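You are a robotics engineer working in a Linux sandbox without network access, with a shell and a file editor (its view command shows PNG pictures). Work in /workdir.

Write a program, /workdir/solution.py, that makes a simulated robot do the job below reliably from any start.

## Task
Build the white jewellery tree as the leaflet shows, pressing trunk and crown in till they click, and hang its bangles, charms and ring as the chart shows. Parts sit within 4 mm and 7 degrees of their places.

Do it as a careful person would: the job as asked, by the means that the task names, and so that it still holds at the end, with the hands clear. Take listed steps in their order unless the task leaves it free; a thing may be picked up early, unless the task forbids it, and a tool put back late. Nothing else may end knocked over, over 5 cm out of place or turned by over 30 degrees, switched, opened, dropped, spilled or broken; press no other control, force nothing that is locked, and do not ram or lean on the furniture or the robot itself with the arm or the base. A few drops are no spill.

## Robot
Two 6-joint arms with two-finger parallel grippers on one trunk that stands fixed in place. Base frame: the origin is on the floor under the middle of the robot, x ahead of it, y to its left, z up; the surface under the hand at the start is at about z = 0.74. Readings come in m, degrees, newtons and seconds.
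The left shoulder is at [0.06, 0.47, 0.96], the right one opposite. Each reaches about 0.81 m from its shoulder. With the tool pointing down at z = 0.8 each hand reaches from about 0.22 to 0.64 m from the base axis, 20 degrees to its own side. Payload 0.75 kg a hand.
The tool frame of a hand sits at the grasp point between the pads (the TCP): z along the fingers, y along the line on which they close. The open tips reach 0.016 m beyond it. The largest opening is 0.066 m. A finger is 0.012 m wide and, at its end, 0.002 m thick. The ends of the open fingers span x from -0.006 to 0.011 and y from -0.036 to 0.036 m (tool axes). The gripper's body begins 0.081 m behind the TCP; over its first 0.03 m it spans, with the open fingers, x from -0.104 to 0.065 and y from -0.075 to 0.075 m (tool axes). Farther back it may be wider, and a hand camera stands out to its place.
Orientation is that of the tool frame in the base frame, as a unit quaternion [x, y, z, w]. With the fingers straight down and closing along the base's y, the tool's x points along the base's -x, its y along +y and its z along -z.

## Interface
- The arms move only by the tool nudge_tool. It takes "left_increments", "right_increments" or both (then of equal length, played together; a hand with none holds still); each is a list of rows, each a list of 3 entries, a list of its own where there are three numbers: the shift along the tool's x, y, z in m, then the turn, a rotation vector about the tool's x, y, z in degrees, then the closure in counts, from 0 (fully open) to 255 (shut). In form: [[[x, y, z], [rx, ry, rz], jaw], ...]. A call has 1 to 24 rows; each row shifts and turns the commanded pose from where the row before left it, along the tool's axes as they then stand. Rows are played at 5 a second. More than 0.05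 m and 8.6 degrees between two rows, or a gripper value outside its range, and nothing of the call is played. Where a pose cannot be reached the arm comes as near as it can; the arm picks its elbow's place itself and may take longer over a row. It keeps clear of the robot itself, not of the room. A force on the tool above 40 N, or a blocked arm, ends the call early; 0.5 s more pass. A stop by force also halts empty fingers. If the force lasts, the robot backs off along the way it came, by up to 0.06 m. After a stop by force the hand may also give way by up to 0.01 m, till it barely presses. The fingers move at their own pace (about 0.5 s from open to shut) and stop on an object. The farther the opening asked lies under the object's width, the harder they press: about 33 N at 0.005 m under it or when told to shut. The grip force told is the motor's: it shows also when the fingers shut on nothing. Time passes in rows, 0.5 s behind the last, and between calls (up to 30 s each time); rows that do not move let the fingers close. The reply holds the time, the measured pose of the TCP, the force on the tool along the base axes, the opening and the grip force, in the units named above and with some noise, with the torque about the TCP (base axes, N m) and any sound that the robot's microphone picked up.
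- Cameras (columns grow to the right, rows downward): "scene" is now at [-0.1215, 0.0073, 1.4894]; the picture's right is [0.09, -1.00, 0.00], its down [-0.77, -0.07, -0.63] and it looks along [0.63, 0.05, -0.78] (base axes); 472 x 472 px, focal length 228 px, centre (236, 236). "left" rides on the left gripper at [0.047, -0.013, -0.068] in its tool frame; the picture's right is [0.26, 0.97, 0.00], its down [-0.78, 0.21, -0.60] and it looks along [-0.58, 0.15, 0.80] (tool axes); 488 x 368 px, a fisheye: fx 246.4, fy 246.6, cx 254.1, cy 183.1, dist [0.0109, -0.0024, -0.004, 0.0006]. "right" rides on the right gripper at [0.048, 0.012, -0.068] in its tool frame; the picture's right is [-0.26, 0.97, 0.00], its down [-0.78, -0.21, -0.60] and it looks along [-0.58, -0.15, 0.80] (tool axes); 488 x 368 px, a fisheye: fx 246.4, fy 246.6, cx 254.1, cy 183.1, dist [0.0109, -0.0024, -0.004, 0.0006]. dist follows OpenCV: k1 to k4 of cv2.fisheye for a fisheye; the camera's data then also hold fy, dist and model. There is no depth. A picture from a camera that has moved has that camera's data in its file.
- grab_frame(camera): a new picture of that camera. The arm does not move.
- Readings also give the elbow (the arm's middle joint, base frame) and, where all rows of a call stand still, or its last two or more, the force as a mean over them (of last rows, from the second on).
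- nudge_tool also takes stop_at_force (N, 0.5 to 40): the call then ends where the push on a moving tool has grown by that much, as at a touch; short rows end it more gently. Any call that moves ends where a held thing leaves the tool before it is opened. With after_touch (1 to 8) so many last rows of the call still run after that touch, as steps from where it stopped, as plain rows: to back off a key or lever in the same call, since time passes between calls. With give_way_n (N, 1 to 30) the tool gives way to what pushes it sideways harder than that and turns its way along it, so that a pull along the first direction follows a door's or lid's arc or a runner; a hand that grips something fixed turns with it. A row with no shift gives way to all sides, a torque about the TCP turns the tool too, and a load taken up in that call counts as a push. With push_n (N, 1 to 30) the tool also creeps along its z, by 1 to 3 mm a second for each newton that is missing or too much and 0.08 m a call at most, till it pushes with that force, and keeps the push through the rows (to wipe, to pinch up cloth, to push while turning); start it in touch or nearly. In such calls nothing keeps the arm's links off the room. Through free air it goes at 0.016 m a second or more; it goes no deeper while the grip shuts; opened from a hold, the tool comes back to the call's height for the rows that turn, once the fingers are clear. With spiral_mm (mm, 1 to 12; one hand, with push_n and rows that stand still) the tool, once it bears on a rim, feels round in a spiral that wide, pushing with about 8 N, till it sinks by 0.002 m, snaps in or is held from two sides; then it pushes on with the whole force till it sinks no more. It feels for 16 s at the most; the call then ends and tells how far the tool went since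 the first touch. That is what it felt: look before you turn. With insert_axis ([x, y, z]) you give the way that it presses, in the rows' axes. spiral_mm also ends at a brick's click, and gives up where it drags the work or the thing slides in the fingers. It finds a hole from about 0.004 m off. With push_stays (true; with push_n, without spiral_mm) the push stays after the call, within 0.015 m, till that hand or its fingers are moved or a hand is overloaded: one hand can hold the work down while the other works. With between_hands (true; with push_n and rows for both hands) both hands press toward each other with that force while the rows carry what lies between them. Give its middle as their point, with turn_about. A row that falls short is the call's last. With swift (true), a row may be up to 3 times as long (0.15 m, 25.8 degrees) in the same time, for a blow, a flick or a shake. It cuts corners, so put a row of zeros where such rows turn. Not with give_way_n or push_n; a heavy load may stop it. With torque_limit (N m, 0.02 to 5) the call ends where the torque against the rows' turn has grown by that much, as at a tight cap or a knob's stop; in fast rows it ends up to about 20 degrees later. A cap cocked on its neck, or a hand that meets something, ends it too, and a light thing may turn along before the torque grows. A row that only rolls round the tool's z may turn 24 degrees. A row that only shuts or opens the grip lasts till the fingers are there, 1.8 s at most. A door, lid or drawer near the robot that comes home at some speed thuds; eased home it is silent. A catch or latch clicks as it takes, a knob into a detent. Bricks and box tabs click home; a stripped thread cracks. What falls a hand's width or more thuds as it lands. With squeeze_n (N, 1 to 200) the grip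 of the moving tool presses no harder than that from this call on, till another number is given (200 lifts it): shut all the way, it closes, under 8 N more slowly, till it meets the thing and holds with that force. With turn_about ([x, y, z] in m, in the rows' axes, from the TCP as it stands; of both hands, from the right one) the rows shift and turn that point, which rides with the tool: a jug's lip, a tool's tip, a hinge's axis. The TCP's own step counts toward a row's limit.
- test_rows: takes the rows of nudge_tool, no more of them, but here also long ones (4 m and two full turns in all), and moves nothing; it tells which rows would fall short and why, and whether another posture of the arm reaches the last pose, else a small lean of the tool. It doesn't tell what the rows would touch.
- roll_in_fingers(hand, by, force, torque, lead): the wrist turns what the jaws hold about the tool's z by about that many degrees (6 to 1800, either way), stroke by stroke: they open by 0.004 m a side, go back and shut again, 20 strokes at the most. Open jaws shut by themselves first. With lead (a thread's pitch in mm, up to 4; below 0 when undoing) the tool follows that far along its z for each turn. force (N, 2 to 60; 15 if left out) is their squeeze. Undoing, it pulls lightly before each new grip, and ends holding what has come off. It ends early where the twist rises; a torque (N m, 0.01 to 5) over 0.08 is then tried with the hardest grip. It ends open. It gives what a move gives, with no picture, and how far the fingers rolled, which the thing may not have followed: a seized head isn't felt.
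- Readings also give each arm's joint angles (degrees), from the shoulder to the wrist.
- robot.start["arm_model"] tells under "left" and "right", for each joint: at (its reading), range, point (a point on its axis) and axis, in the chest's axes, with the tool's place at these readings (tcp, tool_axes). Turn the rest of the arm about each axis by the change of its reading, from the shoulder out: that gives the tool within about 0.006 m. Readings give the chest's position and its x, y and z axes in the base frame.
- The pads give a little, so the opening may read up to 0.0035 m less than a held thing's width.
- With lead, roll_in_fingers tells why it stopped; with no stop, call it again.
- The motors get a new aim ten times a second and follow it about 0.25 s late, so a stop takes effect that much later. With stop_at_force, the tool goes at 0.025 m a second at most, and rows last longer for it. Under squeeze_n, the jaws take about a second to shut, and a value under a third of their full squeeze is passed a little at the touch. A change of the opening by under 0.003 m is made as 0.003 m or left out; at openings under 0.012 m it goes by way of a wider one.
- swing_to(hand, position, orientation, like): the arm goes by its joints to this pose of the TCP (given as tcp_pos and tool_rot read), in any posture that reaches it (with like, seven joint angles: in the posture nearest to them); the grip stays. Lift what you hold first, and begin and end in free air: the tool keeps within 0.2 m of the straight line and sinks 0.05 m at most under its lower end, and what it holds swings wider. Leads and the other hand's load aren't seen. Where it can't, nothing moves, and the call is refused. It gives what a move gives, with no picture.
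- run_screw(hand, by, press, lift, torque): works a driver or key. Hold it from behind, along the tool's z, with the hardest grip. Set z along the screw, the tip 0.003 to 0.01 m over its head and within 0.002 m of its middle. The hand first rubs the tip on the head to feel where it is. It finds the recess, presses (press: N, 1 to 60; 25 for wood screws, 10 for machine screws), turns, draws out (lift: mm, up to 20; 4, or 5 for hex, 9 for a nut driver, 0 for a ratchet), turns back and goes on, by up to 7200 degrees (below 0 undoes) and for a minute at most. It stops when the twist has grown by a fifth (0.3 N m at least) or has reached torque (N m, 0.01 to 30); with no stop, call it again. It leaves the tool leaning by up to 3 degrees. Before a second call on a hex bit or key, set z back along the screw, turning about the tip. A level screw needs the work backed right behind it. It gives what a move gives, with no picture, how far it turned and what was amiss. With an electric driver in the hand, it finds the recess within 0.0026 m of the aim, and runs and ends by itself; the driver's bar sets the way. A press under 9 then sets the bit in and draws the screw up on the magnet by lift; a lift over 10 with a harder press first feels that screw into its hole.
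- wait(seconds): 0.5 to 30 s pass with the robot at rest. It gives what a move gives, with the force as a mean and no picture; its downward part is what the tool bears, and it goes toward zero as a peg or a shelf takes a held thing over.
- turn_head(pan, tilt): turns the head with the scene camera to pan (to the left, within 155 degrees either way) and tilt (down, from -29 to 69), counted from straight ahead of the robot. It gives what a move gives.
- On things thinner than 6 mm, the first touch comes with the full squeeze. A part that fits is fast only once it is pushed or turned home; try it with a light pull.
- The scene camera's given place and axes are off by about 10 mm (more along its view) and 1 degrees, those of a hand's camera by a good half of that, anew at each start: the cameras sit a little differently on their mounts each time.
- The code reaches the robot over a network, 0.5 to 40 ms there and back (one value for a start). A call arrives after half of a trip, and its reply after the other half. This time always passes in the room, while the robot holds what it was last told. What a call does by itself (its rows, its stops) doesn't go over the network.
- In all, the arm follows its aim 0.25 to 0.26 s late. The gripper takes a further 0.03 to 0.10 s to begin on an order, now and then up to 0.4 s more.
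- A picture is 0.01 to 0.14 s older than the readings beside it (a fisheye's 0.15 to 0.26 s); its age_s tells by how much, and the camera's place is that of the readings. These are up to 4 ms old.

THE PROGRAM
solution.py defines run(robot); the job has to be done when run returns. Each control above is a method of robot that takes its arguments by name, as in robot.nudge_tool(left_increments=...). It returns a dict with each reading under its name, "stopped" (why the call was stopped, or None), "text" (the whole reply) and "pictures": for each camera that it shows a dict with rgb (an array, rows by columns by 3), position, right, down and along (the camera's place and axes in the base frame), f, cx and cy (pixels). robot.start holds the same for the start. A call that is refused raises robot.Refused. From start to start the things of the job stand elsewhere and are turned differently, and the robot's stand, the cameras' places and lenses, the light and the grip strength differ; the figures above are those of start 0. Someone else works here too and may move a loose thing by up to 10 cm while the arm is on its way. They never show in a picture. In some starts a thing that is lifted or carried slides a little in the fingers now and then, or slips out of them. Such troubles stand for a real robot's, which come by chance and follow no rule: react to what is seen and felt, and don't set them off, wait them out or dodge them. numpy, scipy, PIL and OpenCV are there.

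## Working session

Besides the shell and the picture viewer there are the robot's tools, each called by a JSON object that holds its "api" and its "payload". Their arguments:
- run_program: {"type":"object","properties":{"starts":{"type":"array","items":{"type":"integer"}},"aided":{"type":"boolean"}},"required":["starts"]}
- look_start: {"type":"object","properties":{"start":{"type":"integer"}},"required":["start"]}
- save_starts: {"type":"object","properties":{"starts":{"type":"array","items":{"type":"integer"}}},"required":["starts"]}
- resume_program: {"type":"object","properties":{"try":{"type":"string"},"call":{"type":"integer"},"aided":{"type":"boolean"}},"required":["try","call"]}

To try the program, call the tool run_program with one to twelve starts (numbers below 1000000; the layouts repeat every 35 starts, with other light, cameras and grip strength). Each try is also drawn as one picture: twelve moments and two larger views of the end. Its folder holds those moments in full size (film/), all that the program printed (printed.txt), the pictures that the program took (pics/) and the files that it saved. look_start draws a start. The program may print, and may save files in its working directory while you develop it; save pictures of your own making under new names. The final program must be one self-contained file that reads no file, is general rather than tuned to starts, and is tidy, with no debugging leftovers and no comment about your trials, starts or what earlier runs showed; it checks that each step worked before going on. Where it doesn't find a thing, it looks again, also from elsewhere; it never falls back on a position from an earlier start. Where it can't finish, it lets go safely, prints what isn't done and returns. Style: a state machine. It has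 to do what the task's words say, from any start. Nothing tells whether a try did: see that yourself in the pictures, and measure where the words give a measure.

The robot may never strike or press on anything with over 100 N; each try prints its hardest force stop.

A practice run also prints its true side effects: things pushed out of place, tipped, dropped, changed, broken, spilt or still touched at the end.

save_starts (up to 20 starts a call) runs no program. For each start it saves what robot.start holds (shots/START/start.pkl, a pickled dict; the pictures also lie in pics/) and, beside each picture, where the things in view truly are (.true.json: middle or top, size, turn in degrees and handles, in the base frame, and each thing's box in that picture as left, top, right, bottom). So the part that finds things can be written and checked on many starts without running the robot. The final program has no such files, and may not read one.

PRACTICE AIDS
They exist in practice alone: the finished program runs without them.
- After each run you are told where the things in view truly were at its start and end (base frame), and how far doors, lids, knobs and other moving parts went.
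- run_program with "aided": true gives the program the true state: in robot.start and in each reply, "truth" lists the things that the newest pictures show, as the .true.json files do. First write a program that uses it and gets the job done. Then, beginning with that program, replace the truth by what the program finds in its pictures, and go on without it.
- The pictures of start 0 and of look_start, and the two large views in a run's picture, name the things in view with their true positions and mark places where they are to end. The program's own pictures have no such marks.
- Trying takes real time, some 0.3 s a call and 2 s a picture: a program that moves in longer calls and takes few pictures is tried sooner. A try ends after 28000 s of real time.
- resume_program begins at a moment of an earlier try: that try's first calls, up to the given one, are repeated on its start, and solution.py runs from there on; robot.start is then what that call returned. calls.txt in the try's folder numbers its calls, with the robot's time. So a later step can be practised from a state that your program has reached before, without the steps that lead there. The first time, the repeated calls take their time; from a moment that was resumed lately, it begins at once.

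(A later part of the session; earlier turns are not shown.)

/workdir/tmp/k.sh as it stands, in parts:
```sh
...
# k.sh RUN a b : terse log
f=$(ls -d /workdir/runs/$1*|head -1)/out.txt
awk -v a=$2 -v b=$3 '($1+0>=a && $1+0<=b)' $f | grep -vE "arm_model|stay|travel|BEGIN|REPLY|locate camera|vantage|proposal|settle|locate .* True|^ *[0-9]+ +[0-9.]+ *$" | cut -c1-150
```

```bash
cd /workdir && cat src/arm.py
```

```text
# ------------------------------------------------------------------ an arm

class Setback(Exception):
    """A step has not worked; the state machine decides how to go on."""


LEVERS = np.array([0.65, 0.65, 0.45, 0.15, 0.2, 0.08])
LADEN_LEVERS = np.maximum(LEVERS, 0.2)
PARKED = rad([-6, -20, 95, 0, 80, 0])
URGE, STRAIGHT_WRIST = rad([0.04, 0.15, 0.15]), rad(6)
STIFFNESS = np.array([250, 190, 420, 60, 60, 20])


def friction_lead(q, heading=0):
    """How far the aims of the three big joints have to lead them: they sag and drag the more, the more they bear."""
    fore = q[1] + q[2]
    hand_reach = np.sin(fore) * np.cos(q[4]) + np.cos(fore) * np.sin(q[4]) * np.cos(q[3])
    reach = np.sin(q[1] + UPPER_LEAN), np.sin(fore), hand_reach
    load = np.array([[0, 0, 0], [0.52, 0.36, 0.12], [0, 0.75, 0.25]]) @ reach
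    sag, drag = load * [0, 1.81, 0.49] + [0, 0.13, 0], np.abs(load) * [0, 1.12, 0.27] + [0.15, 0.38, 0.3]
    return rad(np.r_[heading * drag - sag, 0, 0, 0])


class Arm:
    """Drives one arm, and learns from its camera where the tool truly is.

    The errors are those of the arm's stand (6), of its joint readings (6), of the tool
    in the present posture (6) and of the camera's mount (6), kept by a Kalman filter.
    """

    PLAY = slice(12, 18)
    SPREAD = np.r_[mm(15, 15, 3), rad([0.4, 0.4, 0.6]), rad([1, 1, 1, 2.5, 2, 2.5]),
                   mm(0.5, 0.5, 0.5), rad([0.15] * 3), mm(0.3, 0.5, 0.3), rad([0.2] * 3)]

    def __init__(self, robot, hand):
        self.robot, self.hand, self.gripper = robot, hand, Gripper(hand)
        self.errors, self.cov = np.zeros(24), np.diag(self.SPREAD ** 2)
        self.mount, self.field, self.whites = MOUNT[hand], None, [np.ones(3)] * 3
        self.tool, self.other, self.held, self.jaw = Node(np.eye(4)), None, None, 0
        self.q = read_joints(hand, robot.start)
        self.aim, self.heading, self.urge, self.way_out = self.q.copy(), np.zeros(3), np.zeros(3), []
        self.heard_click = self.heard_fall = False
        self.read(robot.start)

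    @property
    def balance(self):
        return np.median(self.whites, 0)

    # What the readings mean

    def read(self, reply):
        q = read_joints(self.hand, reply)
        fade = np.ones(24)
        fade[self.PLAY] = 0.98 * math.exp(-norm(q - self.q) / 0.8)
        self.errors *= fade
        self.cov = self.cov * np.outer(fade, fade) + np.diag((1 - fade ** 2) * self.SPREAD ** 2)
        self.q, self.reply, self.opening = q, reply, reply[self.hand + "_opening"]
        self.tool.local = self.tool_at(q)

    def _stand(self, errors):
        return pose(SHOULDER[self.hand]) @ untwist(errors) @ pose(-SHOULDER[self.hand])

    def tool_at(self, q, errors=None):
        errors = self.errors if errors is None else errors
        return self._stand(errors) @ forward(self.hand, q + errors[6:12]) @ untwist(errors[self.PLAY])

    def camera(self, errors=None):
        errors = self.errors if errors is None else errors
        return self.tool_at(self.q, errors) @ untwist(errors[18:]) @ self.mount

    def camera_slopes(self):
        back = inv(self.camera())
        return np.array([twist(back @ self.camera(self.errors + step)) / 1e-5 for step in 1e-5 * np.eye(24)]).T

    def camera_node(self):
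        node, slopes = Node(self.camera()), self.camera_slopes()
        node.cov = slopes @ self.cov @ slopes.T
        return node

    def learn(self, seen):
        """Take in the camera pose that a picture has shown, fitted with camera_node as its prior."""
        for _ in range(2):
            slopes = self.camera_slopes()
            expected = slopes @ self.cov @ slopes.T
            gain = self.cov @ slopes.T @ np.linalg.inv(expected)
            self.errors += gain @ twist(inv(self.camera()) @ seen.T)
        values, vectors = np.linalg.eigh(self.cov - gain @ (expected - seen.cov) @ gain.T)
        self.cov = vectors * np.maximum(values, 1e-9) @ vectors.T
        self.tool.local = self.tool_at(self.q)

    def solve(self, T):
        """Joint readings of both postures for true tool poses, and their room to the limits."""
        q, room = postures(self.hand, inv(self._stand(self.errors)) @ T @ inv(untwist(self.errors[self.PLAY])))
        return q - self.errors[6:12], room

    def follow(self, poses, like=None):
        """The joint path through tool poses, keeping the present posture or a given one."""
        path = [self.q if like is None else like]
        for choices in self.solve(np.array(poses))[0]:
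            choices = path[-1] + (choices - path[-1] + np.pi) % (2 * np.pi) - np.pi
            path.append(choices[norm(choices - path[-1], axis=1).argmin()])
        return path[1:]

    def links(self, q):
        """Beads that fill the forearm and the wrist."""
        elbow, wrist, _, T = chain(self.hand, q + self.errors[6:12])
        centres = np.stack([elbow + s * (wrist - elbow) for s in np.linspace(0, 1, 8)]
                           + [wrist + 0.035 * T[..., :3, 2]], -2)
        return np.concatenate([apply(self._stand(self.errors), centres), np.full(centres.shape[:-1] + (1,), 0.055)], -1)

    def beads(self, q=None):
        q, hand = self.q if q is None else q, self.gripper.beads(self.opening)
        return np.vstack([np.c_[apply(self.tool_at(q), hand[:, :3]), hand[:, 3] + 0.002], self.links(q)])

    # Moving

    def call(self, control, **arguments):
        try:
            reply = control(**arguments)
        except self.robot.Refused as refusal:
            raise Setback(f"a move of the {self.hand} arm was refused: {refusal}") from None
        self.read(reply)
        self.other.read(reply)
        sounds = str(reply.get("heard"))
        self.heard_click |= "snap" in sounds or "click" in sounds
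        if "thud" in sounds:
            self.heard_fall = True
            self.ease()
            raise Setback("something has fallen")
        return reply

    def nudge(self, rows):
        return self.call(self.robot.nudge_tool, **{self.hand + "_increments": rows})

    def still(self, count):
        return [[[0, 0, 0], [0, 0, 0], self.jaw]] * count

    def swing(self, aim):
        T = forward(self.hand, aim)
        reply = self.call(self.robot.swing_to, hand=self.hand, position=T[:3, 3].tolist(),
                          orientation=Rotation.from_matrix(T[:3, :3]).as_quat().tolist(),
                          like=np.insert(deg(aim), 2, 0).tolist())
        self.aim = np.array(aim)
        return reply

    def ease(self):
        """Command the pose at which the arm stays where it is without pressing."""
        self.heading = np.zeros(3)
        self.swing(self.q + friction_lead(self.q))

    def rest(self, rows=1):
        """Take the lead off the joints, so that the arm neither presses nor creeps."""
        self.heading = np.zeros(3)
        self.play([self.q + friction_lead(self.q)], rows)

    def play(self, aims, rest=0):
        """Command joint aims in turn: by rows, but by swings where the wrist passes through straight."""
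        rows, skipped = [], 0
        for k, aim in enumerate(aims):
            may_skip = skipped < 3 and np.abs(aim - self.aim).max() < rad(18) and k < len(aims) - 1
            if may_skip and abs(aim[4]) < STRAIGHT_WRIST:
                skipped += 1
            elif skipped or aim[4] * self.aim[4] < 0:
                self._send(rows)
                self._check(self.swing(aim))
                rows, skipped = [], 0
            else:
                distance, angle = gap(forward(self.hand, self.aim), forward(self.hand, aim))
                poses = forward(self.hand, np.linspace(self.aim, aim, 2 + int(max(distance / 0.046, angle / 8))))
                steps = [twist(inv(A) @ B) for A, B in itertools.pairwise(poses)]
                rows += [[step[:3].tolist(), deg(step[3:]).tolist(), self.jaw] for step in steps]
                self.aim = np.array(aim)
        self._send(rows + self.still(rest))
        distance, angle = gap(forward(self.hand, self.aim), forward(self.hand, self.q))
        if distance > 0.1 or angle > 12 or abs(self.aim[3] - self.q[3]) > rad(90):
            self.ease()
            raise Setback(f"the {self.hand} arm has not followed its path")

    def _send(self, rows):
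        for first in range(0, len(rows), 24):
            self._check(self.nudge(rows[first:first + 24]))

    def _check(self, reply):
        if reply["stopped"] or "out of reach" in reply["text"]:
            self.ease()
            raise Setback(reply["stopped"] or f"the {self.hand} arm has fallen short")

    def travel(self, path, pace=0.035, stay=False):
        """Go through joint waypoints, leading each big joint by what its friction takes.

        An arm that is to stay gives up that lead at the end, for it would creep on.
        """
        aims, last, turned = [], self.q, self.q[:3]
        for a, b in itertools.pairwise([self.q] + list(path)):
            distance, angle = np.sum([gap(*pair) for pair in itertools.pairwise(self.tool_at(np.linspace(a, b, 5)))], 0)
            count = 1 + int(max(distance / pace, angle / 7.5, deg(np.abs(b - a).max()) / 12))
            for q in np.linspace(a, b, count + 1)[1:]:
                moved = np.abs(q[:3] - turned) > rad(0.1)
                heading = np.where(moved, np.sign(q[:3] - turned), self.heading)
                if heading[1] != self.heading[1] and not stay:
                    aims.append(last + friction_lead(last, 0.7 * heading))
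                aims.append(q + friction_lead(q, heading))
                self.heading, turned, last = heading, np.where(moved, q[:3], turned), q
        self.urge, self.heading = np.zeros(3), self.heading * (not stay)
        self.play(aims + [aims[-1], last + friction_lead(last)] * stay, rest=1 + stay)
        dev.note("stay" if stay else "travel", self.hand, deg(q), deg(self.q - q), heading, deg(aims[-1] - q)[:3], "miss %.1f" % (1e3 * gap(self.tool_at(last), self.tool.T)[0]))
        self._expect(gap(self.tool_at(last), self.tool.T)[0] < (0.02 if stay else 0.01))

    def _expect(self, arrived):
        if not arrived:
            self.rest()
            raise Setback(f"the {self.hand} arm is held up")

    def _miss(self, target, point):
        T = self.tool.T
        return np.r_[apply(target, point) - apply(T, point), 0.035 * rotvec(target[:3, :3] @ T[:3, :3].T)]

    def correct(self, target, point, stir=0, firm=False):
        """One small step that brings a point of the tool's frame to where a target pose puts it.

        The shoulder and elbow are rough when they turn back, so the wrist stands in where it can;
        a firm step is made from the shoulder. Stirring, the point also goes once round a small level circle.
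        """
        miss, J = self._miss(target, point), jacobian(self.hand, self.q + self.errors[6:12])
        J = np.vstack([J[:3] + cross(J[3:].T, self.tool.T[:3, :3] @ point).T, 0.035 * J[3:]])
        options = []
        for shoulder, elbow in itertools.product((0, 1)[firm:], (0, 1)):
            A = J * [1, shoulder, elbow, 1, 1, 1]
            step = np.linalg.solve(A.T @ A + 5e-5 * np.eye(6), A.T @ miss)
            reversals = np.sum((np.sign(step[1:3]) != self.heading[1:]) * [shoulder, elbow])
            options.append((norm(A @ step - miss) + 5e-4 * reversals + 1e-4 * (shoulder + elbow), step))
        step = min(options, key=lambda option: option[0])[1]
        before, lead, driven = self.q, (self.aim - self.q) * [1, 1, 1, 0.6, 0.6, 0.6], np.abs(step[:3]) > rad(0.02)
        usual = friction_lead(self.q, np.sign(step[:3]))
        for j in np.flatnonzero(driven):
            if np.sign(step[j]) != self.heading[j]:
                self.heading[j], self.urge[j] = np.sign(step[j]), 0
                lead[j] += 0.85 * (usual[j] - lead[j])
            else:
                lead[j] = usual[j] + self.heading[j] * self.urge[j] * URGE[j]
        A = J * [1, 0, 0, 1, 1, 1] * np.c_[[1, 1, 0.5, 1, 1, 1]]
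        circle = stir * compass(6)[:6 * bool(stir)] @ np.linalg.solve(A.T @ A + 3e-3 * np.eye(6), A[:3].T).T
        self.play(self.q + step + lead + np.vstack([circle, np.zeros(6)]), rest=1)
        progress = (self.q - before)[:3] * self.heading / (np.abs(step[:3]) + 1e-9)
        self.urge = np.clip(self.urge + driven * ((progress < 0.3) - 3 * (progress > 0.7)), 0, 8)
        dev.note("settle", self.hand, miss * 1e3, "step", deg(step[:3]), "got", deg(self.q - before)[:3], "lead", deg(self.aim - self.q), self.urge)

    def settle(self, target, within=0.001, point=None, tries=5):
        """Correct until a point that rides with the tool is where the target pose puts it."""
        point = np.zeros(3) if point is None else apply(inv(self.tool.T), point)
        for _ in range(tries):
            if norm(self._miss(target, point).reshape(2, 3), axis=1).max() < within:
                break
            self.correct(target, point)
        self._expect(norm(self._miss(target, point)[:3]) < within + 0.004)

    def glide(self, target, within=None, point=None, pace=0.012):
        """Move the tool in a straight line; with a tolerance, settle there."""
        start = self.tool.T
        count = 1 + int(gap(start, target)[0] / pace)
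        self.travel(self.follow([blend(start, target, (k + 1) / count) for k in range(count)]), 1.2 * pace)
        if within:
            self.settle(target, within, point)

    def withdraw(self):
        """Go through the tool poses that lead from close quarters back into free air."""
        while self.way_out:
            self.glide(self.way_out.pop(0), pace=0.007)
            if not self.way_out:
                self.rest()

    def push(self, target, force):
        """Aim at a tool pose, with each joint wound up by its share of a force."""
        q = self.follow([target])[0]
        lead = jacobian(self.hand, q)[:3].T @ force / STIFFNESS
        self.heading = np.sign(q - self.q)[:3]
        share = np.clip((q - self.q)[:3] / rad(0.3), -1, 1)
        share[1] = self.heading[1] = 1
        self.play([q + lead + friction_lead(q, share)], rest=1)

    def set_jaws(self, opening, rest=3):
        self.jaw = int(np.clip(round(255 * (1 - opening / FULL_OPENING)), 0, 255))
        if rest:
            self.nudge(self.still(rest))


# --------------------------------------------------------------- free space

class Space:
    """What one arm has to keep clear of: beads, boxes and the table. A load is to stay near the haven."""

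    FAR = 0.03

    def __init__(self, arm, beads, boxes, load=None, haven=None):
        self.arm, self.beads, self.boxes, self.haven = arm, beads, boxes, haven
        self.load = np.zeros((0, 4)) if load is None else load
        groups = [beads[beads[:, 3] < 0.005], beads[(beads[:, 3] >= 0.005) & (beads[:, 3] < 0.02)],
                  beads[beads[:, 3] >= 0.02]]
        self.trees = [(cKDTree(group[:, :3]), np.r_[group[:, 3], 0]) for group in groups if len(group)]

    def from_boxes(self, points):
        distance = points[..., 2] - TABLE
        for back, half, top in self.boxes:
            low = points[..., 2] < top + 0.09
            out = np.abs(apply(back, points[low])) - half
            distance[low] = np.minimum(distance[low], largest(out))
        return distance

    def from_solids(self, points, within=0.0):
        distance = self.from_boxes(points)
        for tree, sizes in self.trees:
            nearest, index = tree.query(points, distance_upper_bound=within + sizes.max() + self.FAR)
            distance = np.minimum(distance, nearest - sizes[index])
        return distance

    def around(self, points, radii):
        """The least room around each set of beads."""
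        return (self.from_solids(points, np.max(radii)) - radii).min(-1)

    def hand_room(self, tools, opening):
        """The room around the gripper at each of some tool poses."""
        room, hand = [], self.arm.gripper.beads(opening)
        for T in np.array_split(tools, 1 + len(tools) // 200):
            least = (self.from_boxes(apply_each(T, hand[:, :3])) - hand[:, 3]).min(1)
            axes = T[:, :3, :3]
            local = np.float32(self.beads[:, :3]) @ np.float32(axes) - np.float32(T[:, None, :3, 3] @ axes)
            out = np.abs(local - np.float32([-0.023, 0, -0.075])) - np.float32([0.093, 0.078, 0.094])
            i, k = np.nonzero(largest(out) < self.beads[:, 3] + self.FAR)
            np.minimum.at(least, i, self.arm.gripper.distance(local[i, k], opening) - self.beads[k, 3])
            room.append(least)
        return np.minimum(np.concatenate(room), self.FAR)

    def room(self, q, opening=None):
        """The room around the arm, the gripper and its load in each of some postures."""
        if not len(q):
            return np.zeros(0)
        tools, links = self.arm.tool_at(q), self.arm.links(q)
        room = np.minimum(self.hand_room(tools, self.arm.opening if opening is None else opening),
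                          self.around(links[..., :3], links[..., 3]))
        if len(self.load):
            room = np.minimum(room, self.around(apply_each(tools, self.load[:, :3]), self.load[:, 3]))
        return room

    def blocks(self, eye, points):
        """Which points cannot be seen from the eye."""
        rays, centres = points - eye, self.beads[:, :3] - eye
        ahead = centres @ unit(rays).T
        along = np.clip(ahead, 0, norm(rays, axis=1) - 0.014)
        hit = along * (2 * ahead - along) > np.c_[dot(centres, centres) - (self.beads[:, 3] + 0.003) ** 2]
        return hit.any(0) | (self.from_boxes(eye + np.linspace(0.1, 0.95, 18)[:, None, None] * rays) < 0).any(0)

    def route(self, goal):
        """Joint waypoints to a goal; None where there is no way."""
        return Route(self, goal).waypoints()


class Route:
    """The search for a way through a space. With a load, it is to be short and low, over the tray."""

    MARGIN = 0.025

    def __init__(self, space, goal):
        self.space, self.ends, self.margin = space, np.array([space.arm.q, goal]), self.MARGIN
        self.end_room, self.laden = np.maximum(space.room(self.ends), 0), len(space.load) > 0
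        self.brink = min(-0.11, self.carried(self.ends)[:, 0].min() - 0.015) if self.laden else None

    def carried(self, q):
        """Where the load is, from the haven, in each of some postures."""
        tools = self.space.arm.tool_at(q)
        return tools[..., :3, :3] @ self.space.load[:, :3].mean(0) + tools[..., :3, 3] - self.space.haven

    def peril(self, q):
        """How badly a fall of the load could end, in each of some postures."""
        return 0.08 + np.maximum(np.abs(self.carried(q)) - (0.09, 0.3, 0.13), 0) @ (2, 1, 1)

    def toil(self, stops):
        """The peril along the way through some stops, each of which may be a batch of postures."""
        q = np.concatenate([np.linspace(a, b, 5) for a, b in itertools.pairwise(np.broadcast_arrays(*stops))])
        return (norm(np.diff(q, axis=0) * LADEN_LEVERS, axis=-1) * self.peril((q[1:] + q[:-1]) / 2)).sum(0)

    def free(self, q):
        """Which postures have room enough; near the ends, less will do."""
        near_ends = self.end_room - 0.002 + 8 * self.margin * norm((q[:, None] - self.ends) * LEVERS, axis=2)
        safe = not self.laden or self.carried(q)[:, 0] > self.brink + 20 * min(self.margin - self.MARGIN, 0)
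        return safe & (self.space.room(q) > np.minimum(self.margin, near_ends.min(1)))

    def advance(self, a, b):
        """The farthest free posture on the line from a to b."""
        line = np.linspace(a, b, 2 + int(norm((b - a) * LEVERS) / 0.012))
        for chunk in np.array_split(line[1:], 1 + len(line) // 24):
            for q, free in zip(chunk, self.free(chunk)):
                if not free:
                    return a
                a = q
        return b

    def way_clear(self, q):
        """Small steps from a posture out to where there is ample room."""
        way, room = [q], self.space.room(q[None])[0]
        while room < self.MARGIN + 0.001 and len(way) < 15:
            steps = np.clip(way[-1] + 0.01 * unit(random.normal(size=(60, 6))) / LEVERS, JOINT_LOW, JOINT_HIGH)
            rooms = self.space.room(steps)
            if rooms.max() < room + 0.0003:
                break
            way, room = way + [steps[rooms.argmax()]], rooms.max()
        return way

    def explore(self, tries):
        """A way from end to end, found by two random trees, or None. The margin shrinks as the tries go on."""
        trees, (start, goal) = [[self.way_clear(q)] for q in self.ends], self.ends
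        for k in range(tries):
            self.margin, ways = np.interp(k, (100, 500), (self.MARGIN, 0.007)), [None, None]
            count = max(6 - k // 8, 1) if self.laden else 1
            detours = rad(random.normal([-8, -25, 8, 0, 0, 0], [20, 18, 25, 30, 35, 35], (count, 6)))
            targets = start + random.uniform(-0.1, 1.1) * (goal - start) + random.uniform(0.3, 1.6) * detours
            targets = np.clip(targets, JOINT_LOW, JOINT_HIGH)
            target = targets[(self.peril(targets) - self.free(targets)).argmin() if count > 1 else 0]
            for side in (k % 2, 1 - k % 2):
                way = trees[side][norm((np.array([way[-1] for way in trees[side]]) - target) * LEVERS, axis=1).argmin()]
                target = self.advance(way[-1], target)
                ways[side] = way + [target]
                if target is not way[-1]:
                    trees[side].append(ways[side])
            if ways[0][-1] is ways[1][-1]:
                return self.shortened(ways[0] + ways[1][-2::-1])
        return None

    def shortened(self, way):
        stops, way = [q for a, b in itertools.pairwise(way) for q in np.linspace(a, b, 4)[1:]], way[:1]
        while stops:
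            skip = next(k for k in reversed(range(len(stops))) if not k or self.advance(way[-1], stops[k]) is stops[k])
            way, stops = way + [stops[skip]], stops[skip + 1:]
        return way

    def lowered(self, way):
        """Shift the stops of a way, and add a few, where that lessens its peril and leaves ample room."""
        self.margin = Space.FAR - 0.001
        for _ in range(40):
            k = random.integers(len(way) - 1)
            stretch = way[k:k + (2 if len(way) < 5 and random.uniform() < 0.3 else 3)]
            a, b = stretch[0], stretch[-1]
            old = stretch[1] if len(stretch) > 2 else (a + b) / 2
            inward = random.uniform(-0.2, 1, (100, 6)) * ((a + b) / 2 - old)
            aside = 0.1 * norm((b - a) * LEVERS) * random.normal(size=(100, 6)) / LEVERS
            news = np.clip(old + random.uniform(0, 1, (100, 1)) * (inward + aside), JOINT_LOW + 0.05, JOINT_HIGH - 0.05)
            worthwhile = (0.01 if len(stretch) > 2 else 0.04) * self.toil(way)
            gains = self.toil(stretch) - self.toil([a, news, b]) - worthwhile
            news = news[np.argsort(-gains)[:np.sum(gains > 0)]][::1 + np.sum(gains > 0) // 12]
            for new in news[self.free(news)][:3] if len(news) else ():
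                if self.advance(a, new) is new and self.advance(new, b) is b:
                    way[k:k + len(stretch)] = a, new, b
                    break
        return way

    def waypoints(self):
        start, goal = way = list(self.ends)
        if self.advance(start, goal) is not goal:
            way = self.explore(600)
            for _ in range(3 if way and self.laden else 0):
                way = min(way, self.explore(40) or way, key=self.toil)
        return way and (self.lowered(way) if self.laden else way)[1:]
```

```bash
cd /workdir && ls runs | tr '\n' ' '; echo; for f in runs/*/out.txt; do awk -v f=$f '/=====/{p=$5" "$6" "$7} / plan /{ if ($0 !~ / 0.0 (home|\[)/ || $0 !~ /home/) print f, p, $0}' $f; done | sed 's/runs\///; s/\/out.txt//' | cut -c1-140
```

```text
026_start102 026_start106 026_start68 026_start69 026_start72 026_start73 026_start74 026_start75 026_start92 026_start96 027_start51 027_start76 027_start78 027_start79 027_start80 027_start81 027_start82 027_start84 027_start85 027_start89 028_start105 028_start112 028_start83 028_start87 028_start88 028_start90 028_start91 028_start93 028_start94 028_start95 029_start100 029_start101 029_start103 029_start112 029_start125 029_start147 029_start90 029_start97 029_start98 029_start99 
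029_start100 spur wall 212   75  176.3 plan right (3.0, 0) 0.0 [-130.  -150.    25.5]
029_start103 spur wall 1463  627  984.1 plan left (1.8, 0) 0.0 [-115.    20.    26.2]
029_start112 long trunk wall   70  161.4 plan left (16.8, 1) 0.005 home
029_start112 long trunk wall   95  210.0 plan left (20.1, 1) 0.005 home
029_start112 long trunk wall  118  259.6 plan left (23.8, 1) 0.005 home
029_start112 long trunk wall  154  338.4 plan left (26.8, 1) 0.005 home
029_start112 long trunk wall  219  482.4 plan left (30.9, 1) 0.005 home
029_start112 long trunk wall  419  946.1 plan left (34.2, 1) 0.005 home
029_start112 long trunk wall  442  998.2 plan left (31.9, 1) 0.005 home
029_start112 long trunk wall  464 1041.6 plan left (16.7, 1) 0.005 home
029_start112 long trunk wall  485 1085.6 plan left (21.3, 1) 0.005 home
029_start112 long trunk wall  506 1131.7 plan left (23.9, 1) 0.005 home
029_start112 long trunk wall  542 1210.7 plan left (26.9, 1) 0.005 home
029_start112 long trunk wall  657 1465.6 plan left (19.6, 1) 0.005 home
029_start112 long trunk wall  678 1509.0 plan left (23.8, 1) 0.005 home
029_start112 long trunk wall  700 1558.8 plan left (21.0, 1) 0.005 home
029_start112 long trunk wall  723 1610.8 plan left (16.6, 1) 0.005 home
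029_start112 long trunk wall  746 1669.5 plan left (19.9, 1) 0.005 home
029_start112 long trunk wall  767 1714.8 plan left (22.2, 1) 0.005 home
029_start112 long trunk wall  800 1795.9 plan left (25.0, 1) 0.005 home
029_start125 spur wall 1359  557  896.3 plan left (1.7, 0) 0.0 [-115.    20.    26.2]
029_start90 spur wall 1346  574  915.4 plan left (1.9, 0) 0.0 [-115.    20.    26.2]
029_start97 spur wall 1987  862 1267.6 plan left (2.5, 0) 0.0 [-115.    20.    26.2]
029_start98 green ring wall  342  599.6 plan right (3.3, 0) 0.0 [ -60.  -150.    15.6]
029_start98 spur wall 1114  483  826.2 plan left (2.4, 0) 0.0 [-115.    20.    26.2]
029_start99 spur wall 1332  569  903.9 plan left (2.3, 0) 0.0 [-115.    20.    26.2]
```

```bash
cd /workdir && cat runs/*/printed.txt | sed -E 's/(left|right) arm/X arm/; s/the (long|medium|short) (left |right )?(bough|trunk)/the \3/; s/the [a-z]+ (bangle|charm)/the \1/' | cut -c1-90 | sort | uniq -c | sort -rn | head -40; grep -c . runs/*/printed.txt | tr '\n' ' ' | sed 's/runs\///g; s/\/printed.txt//g'; echo; grep -l "draw: the .* arm is held up" runs/*/printed.txt; cat tmp/ed.py
```

```text
     34 pick: the X arm is held up
     19 survey: the trunk is nowhere to be seen
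     19 The tree is built and hung.
      7 pick: the green ring is not where it was
      4 pick: no hand can take the spur
      3 insert: the trunk does not go in
      2 survey: the X arm is held up
      2 survey: stopped in row 8 (right hand): the arm was blocked (hand on something outside); th
      2 pick: the spur is not where it was
      2 pick: stopped in row 2 (right hand): the force on the tool passed its limit at 40 N (the r
      2 inspect: something has fallen
      2 insert: the bough does not go in
      2 bring: the X arm has fallen short
      1 survey: stopped in row 6 (right hand): the arm was blocked (hand on something outside); th
      1 survey: stopped in row 18 (right hand): the force on the tool passed its limit at 44 N (th
      1 survey: stopped in row 10 (right hand): the arm was blocked; the commanded pose is now the
      1 pick: the fingers have missed the green ring
      1 pick: no hand can take the trunk
      1 inspect: stopped in row 6 (left hand): the held thing left the tool; the commanded pose is
      1 inspect: stopped in row 12 (right hand): the held thing left the tool; the commanded pose 
      1 inspect: a move of the X arm was refused: it found no way there; nothing moved
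      1 insert: the spur is not seen in the hand
      1 insert: the bough is not seen in the hand
      1 insert: the bough has turned too far in the fingers
      1 hang: the charm has turned too far in the fingers
      1 hand_over: the X arm has fallen short
      1 draw: the bough does not come out
      1 draw: the X arm is held up
028_start105:1 028_start112:16 028_start83:4 028_start87:1 028_start88:2 028_start90:10 028_start91:1 028_start93:2 028_start94:1 028_start95:1 029_start100:5 029_start101:5 029_start103:1 029_start112:21 029_start125:2 029_start147:30 029_start90:4 029_start97:6 029_start98:1 029_start99:1 
runs/029_start147/printed.txt
def sub(f,*pairs):
    p='/workdir/src/%s.py'%f;s=open(p).read()
    for a,b in zip(pairs[::2],pairs[1::2]):
        if isinstance(a,tuple):
            i=s.index(a[0]);j=s.index(a[1],i+1) if a[1] else len(s);s=s[:i]+b+s[j:]
        else:
            assert s.count(a)==1,(f,a,s.count(a));s=s.replace(a,b)
    open(p,'w').write(s)
```

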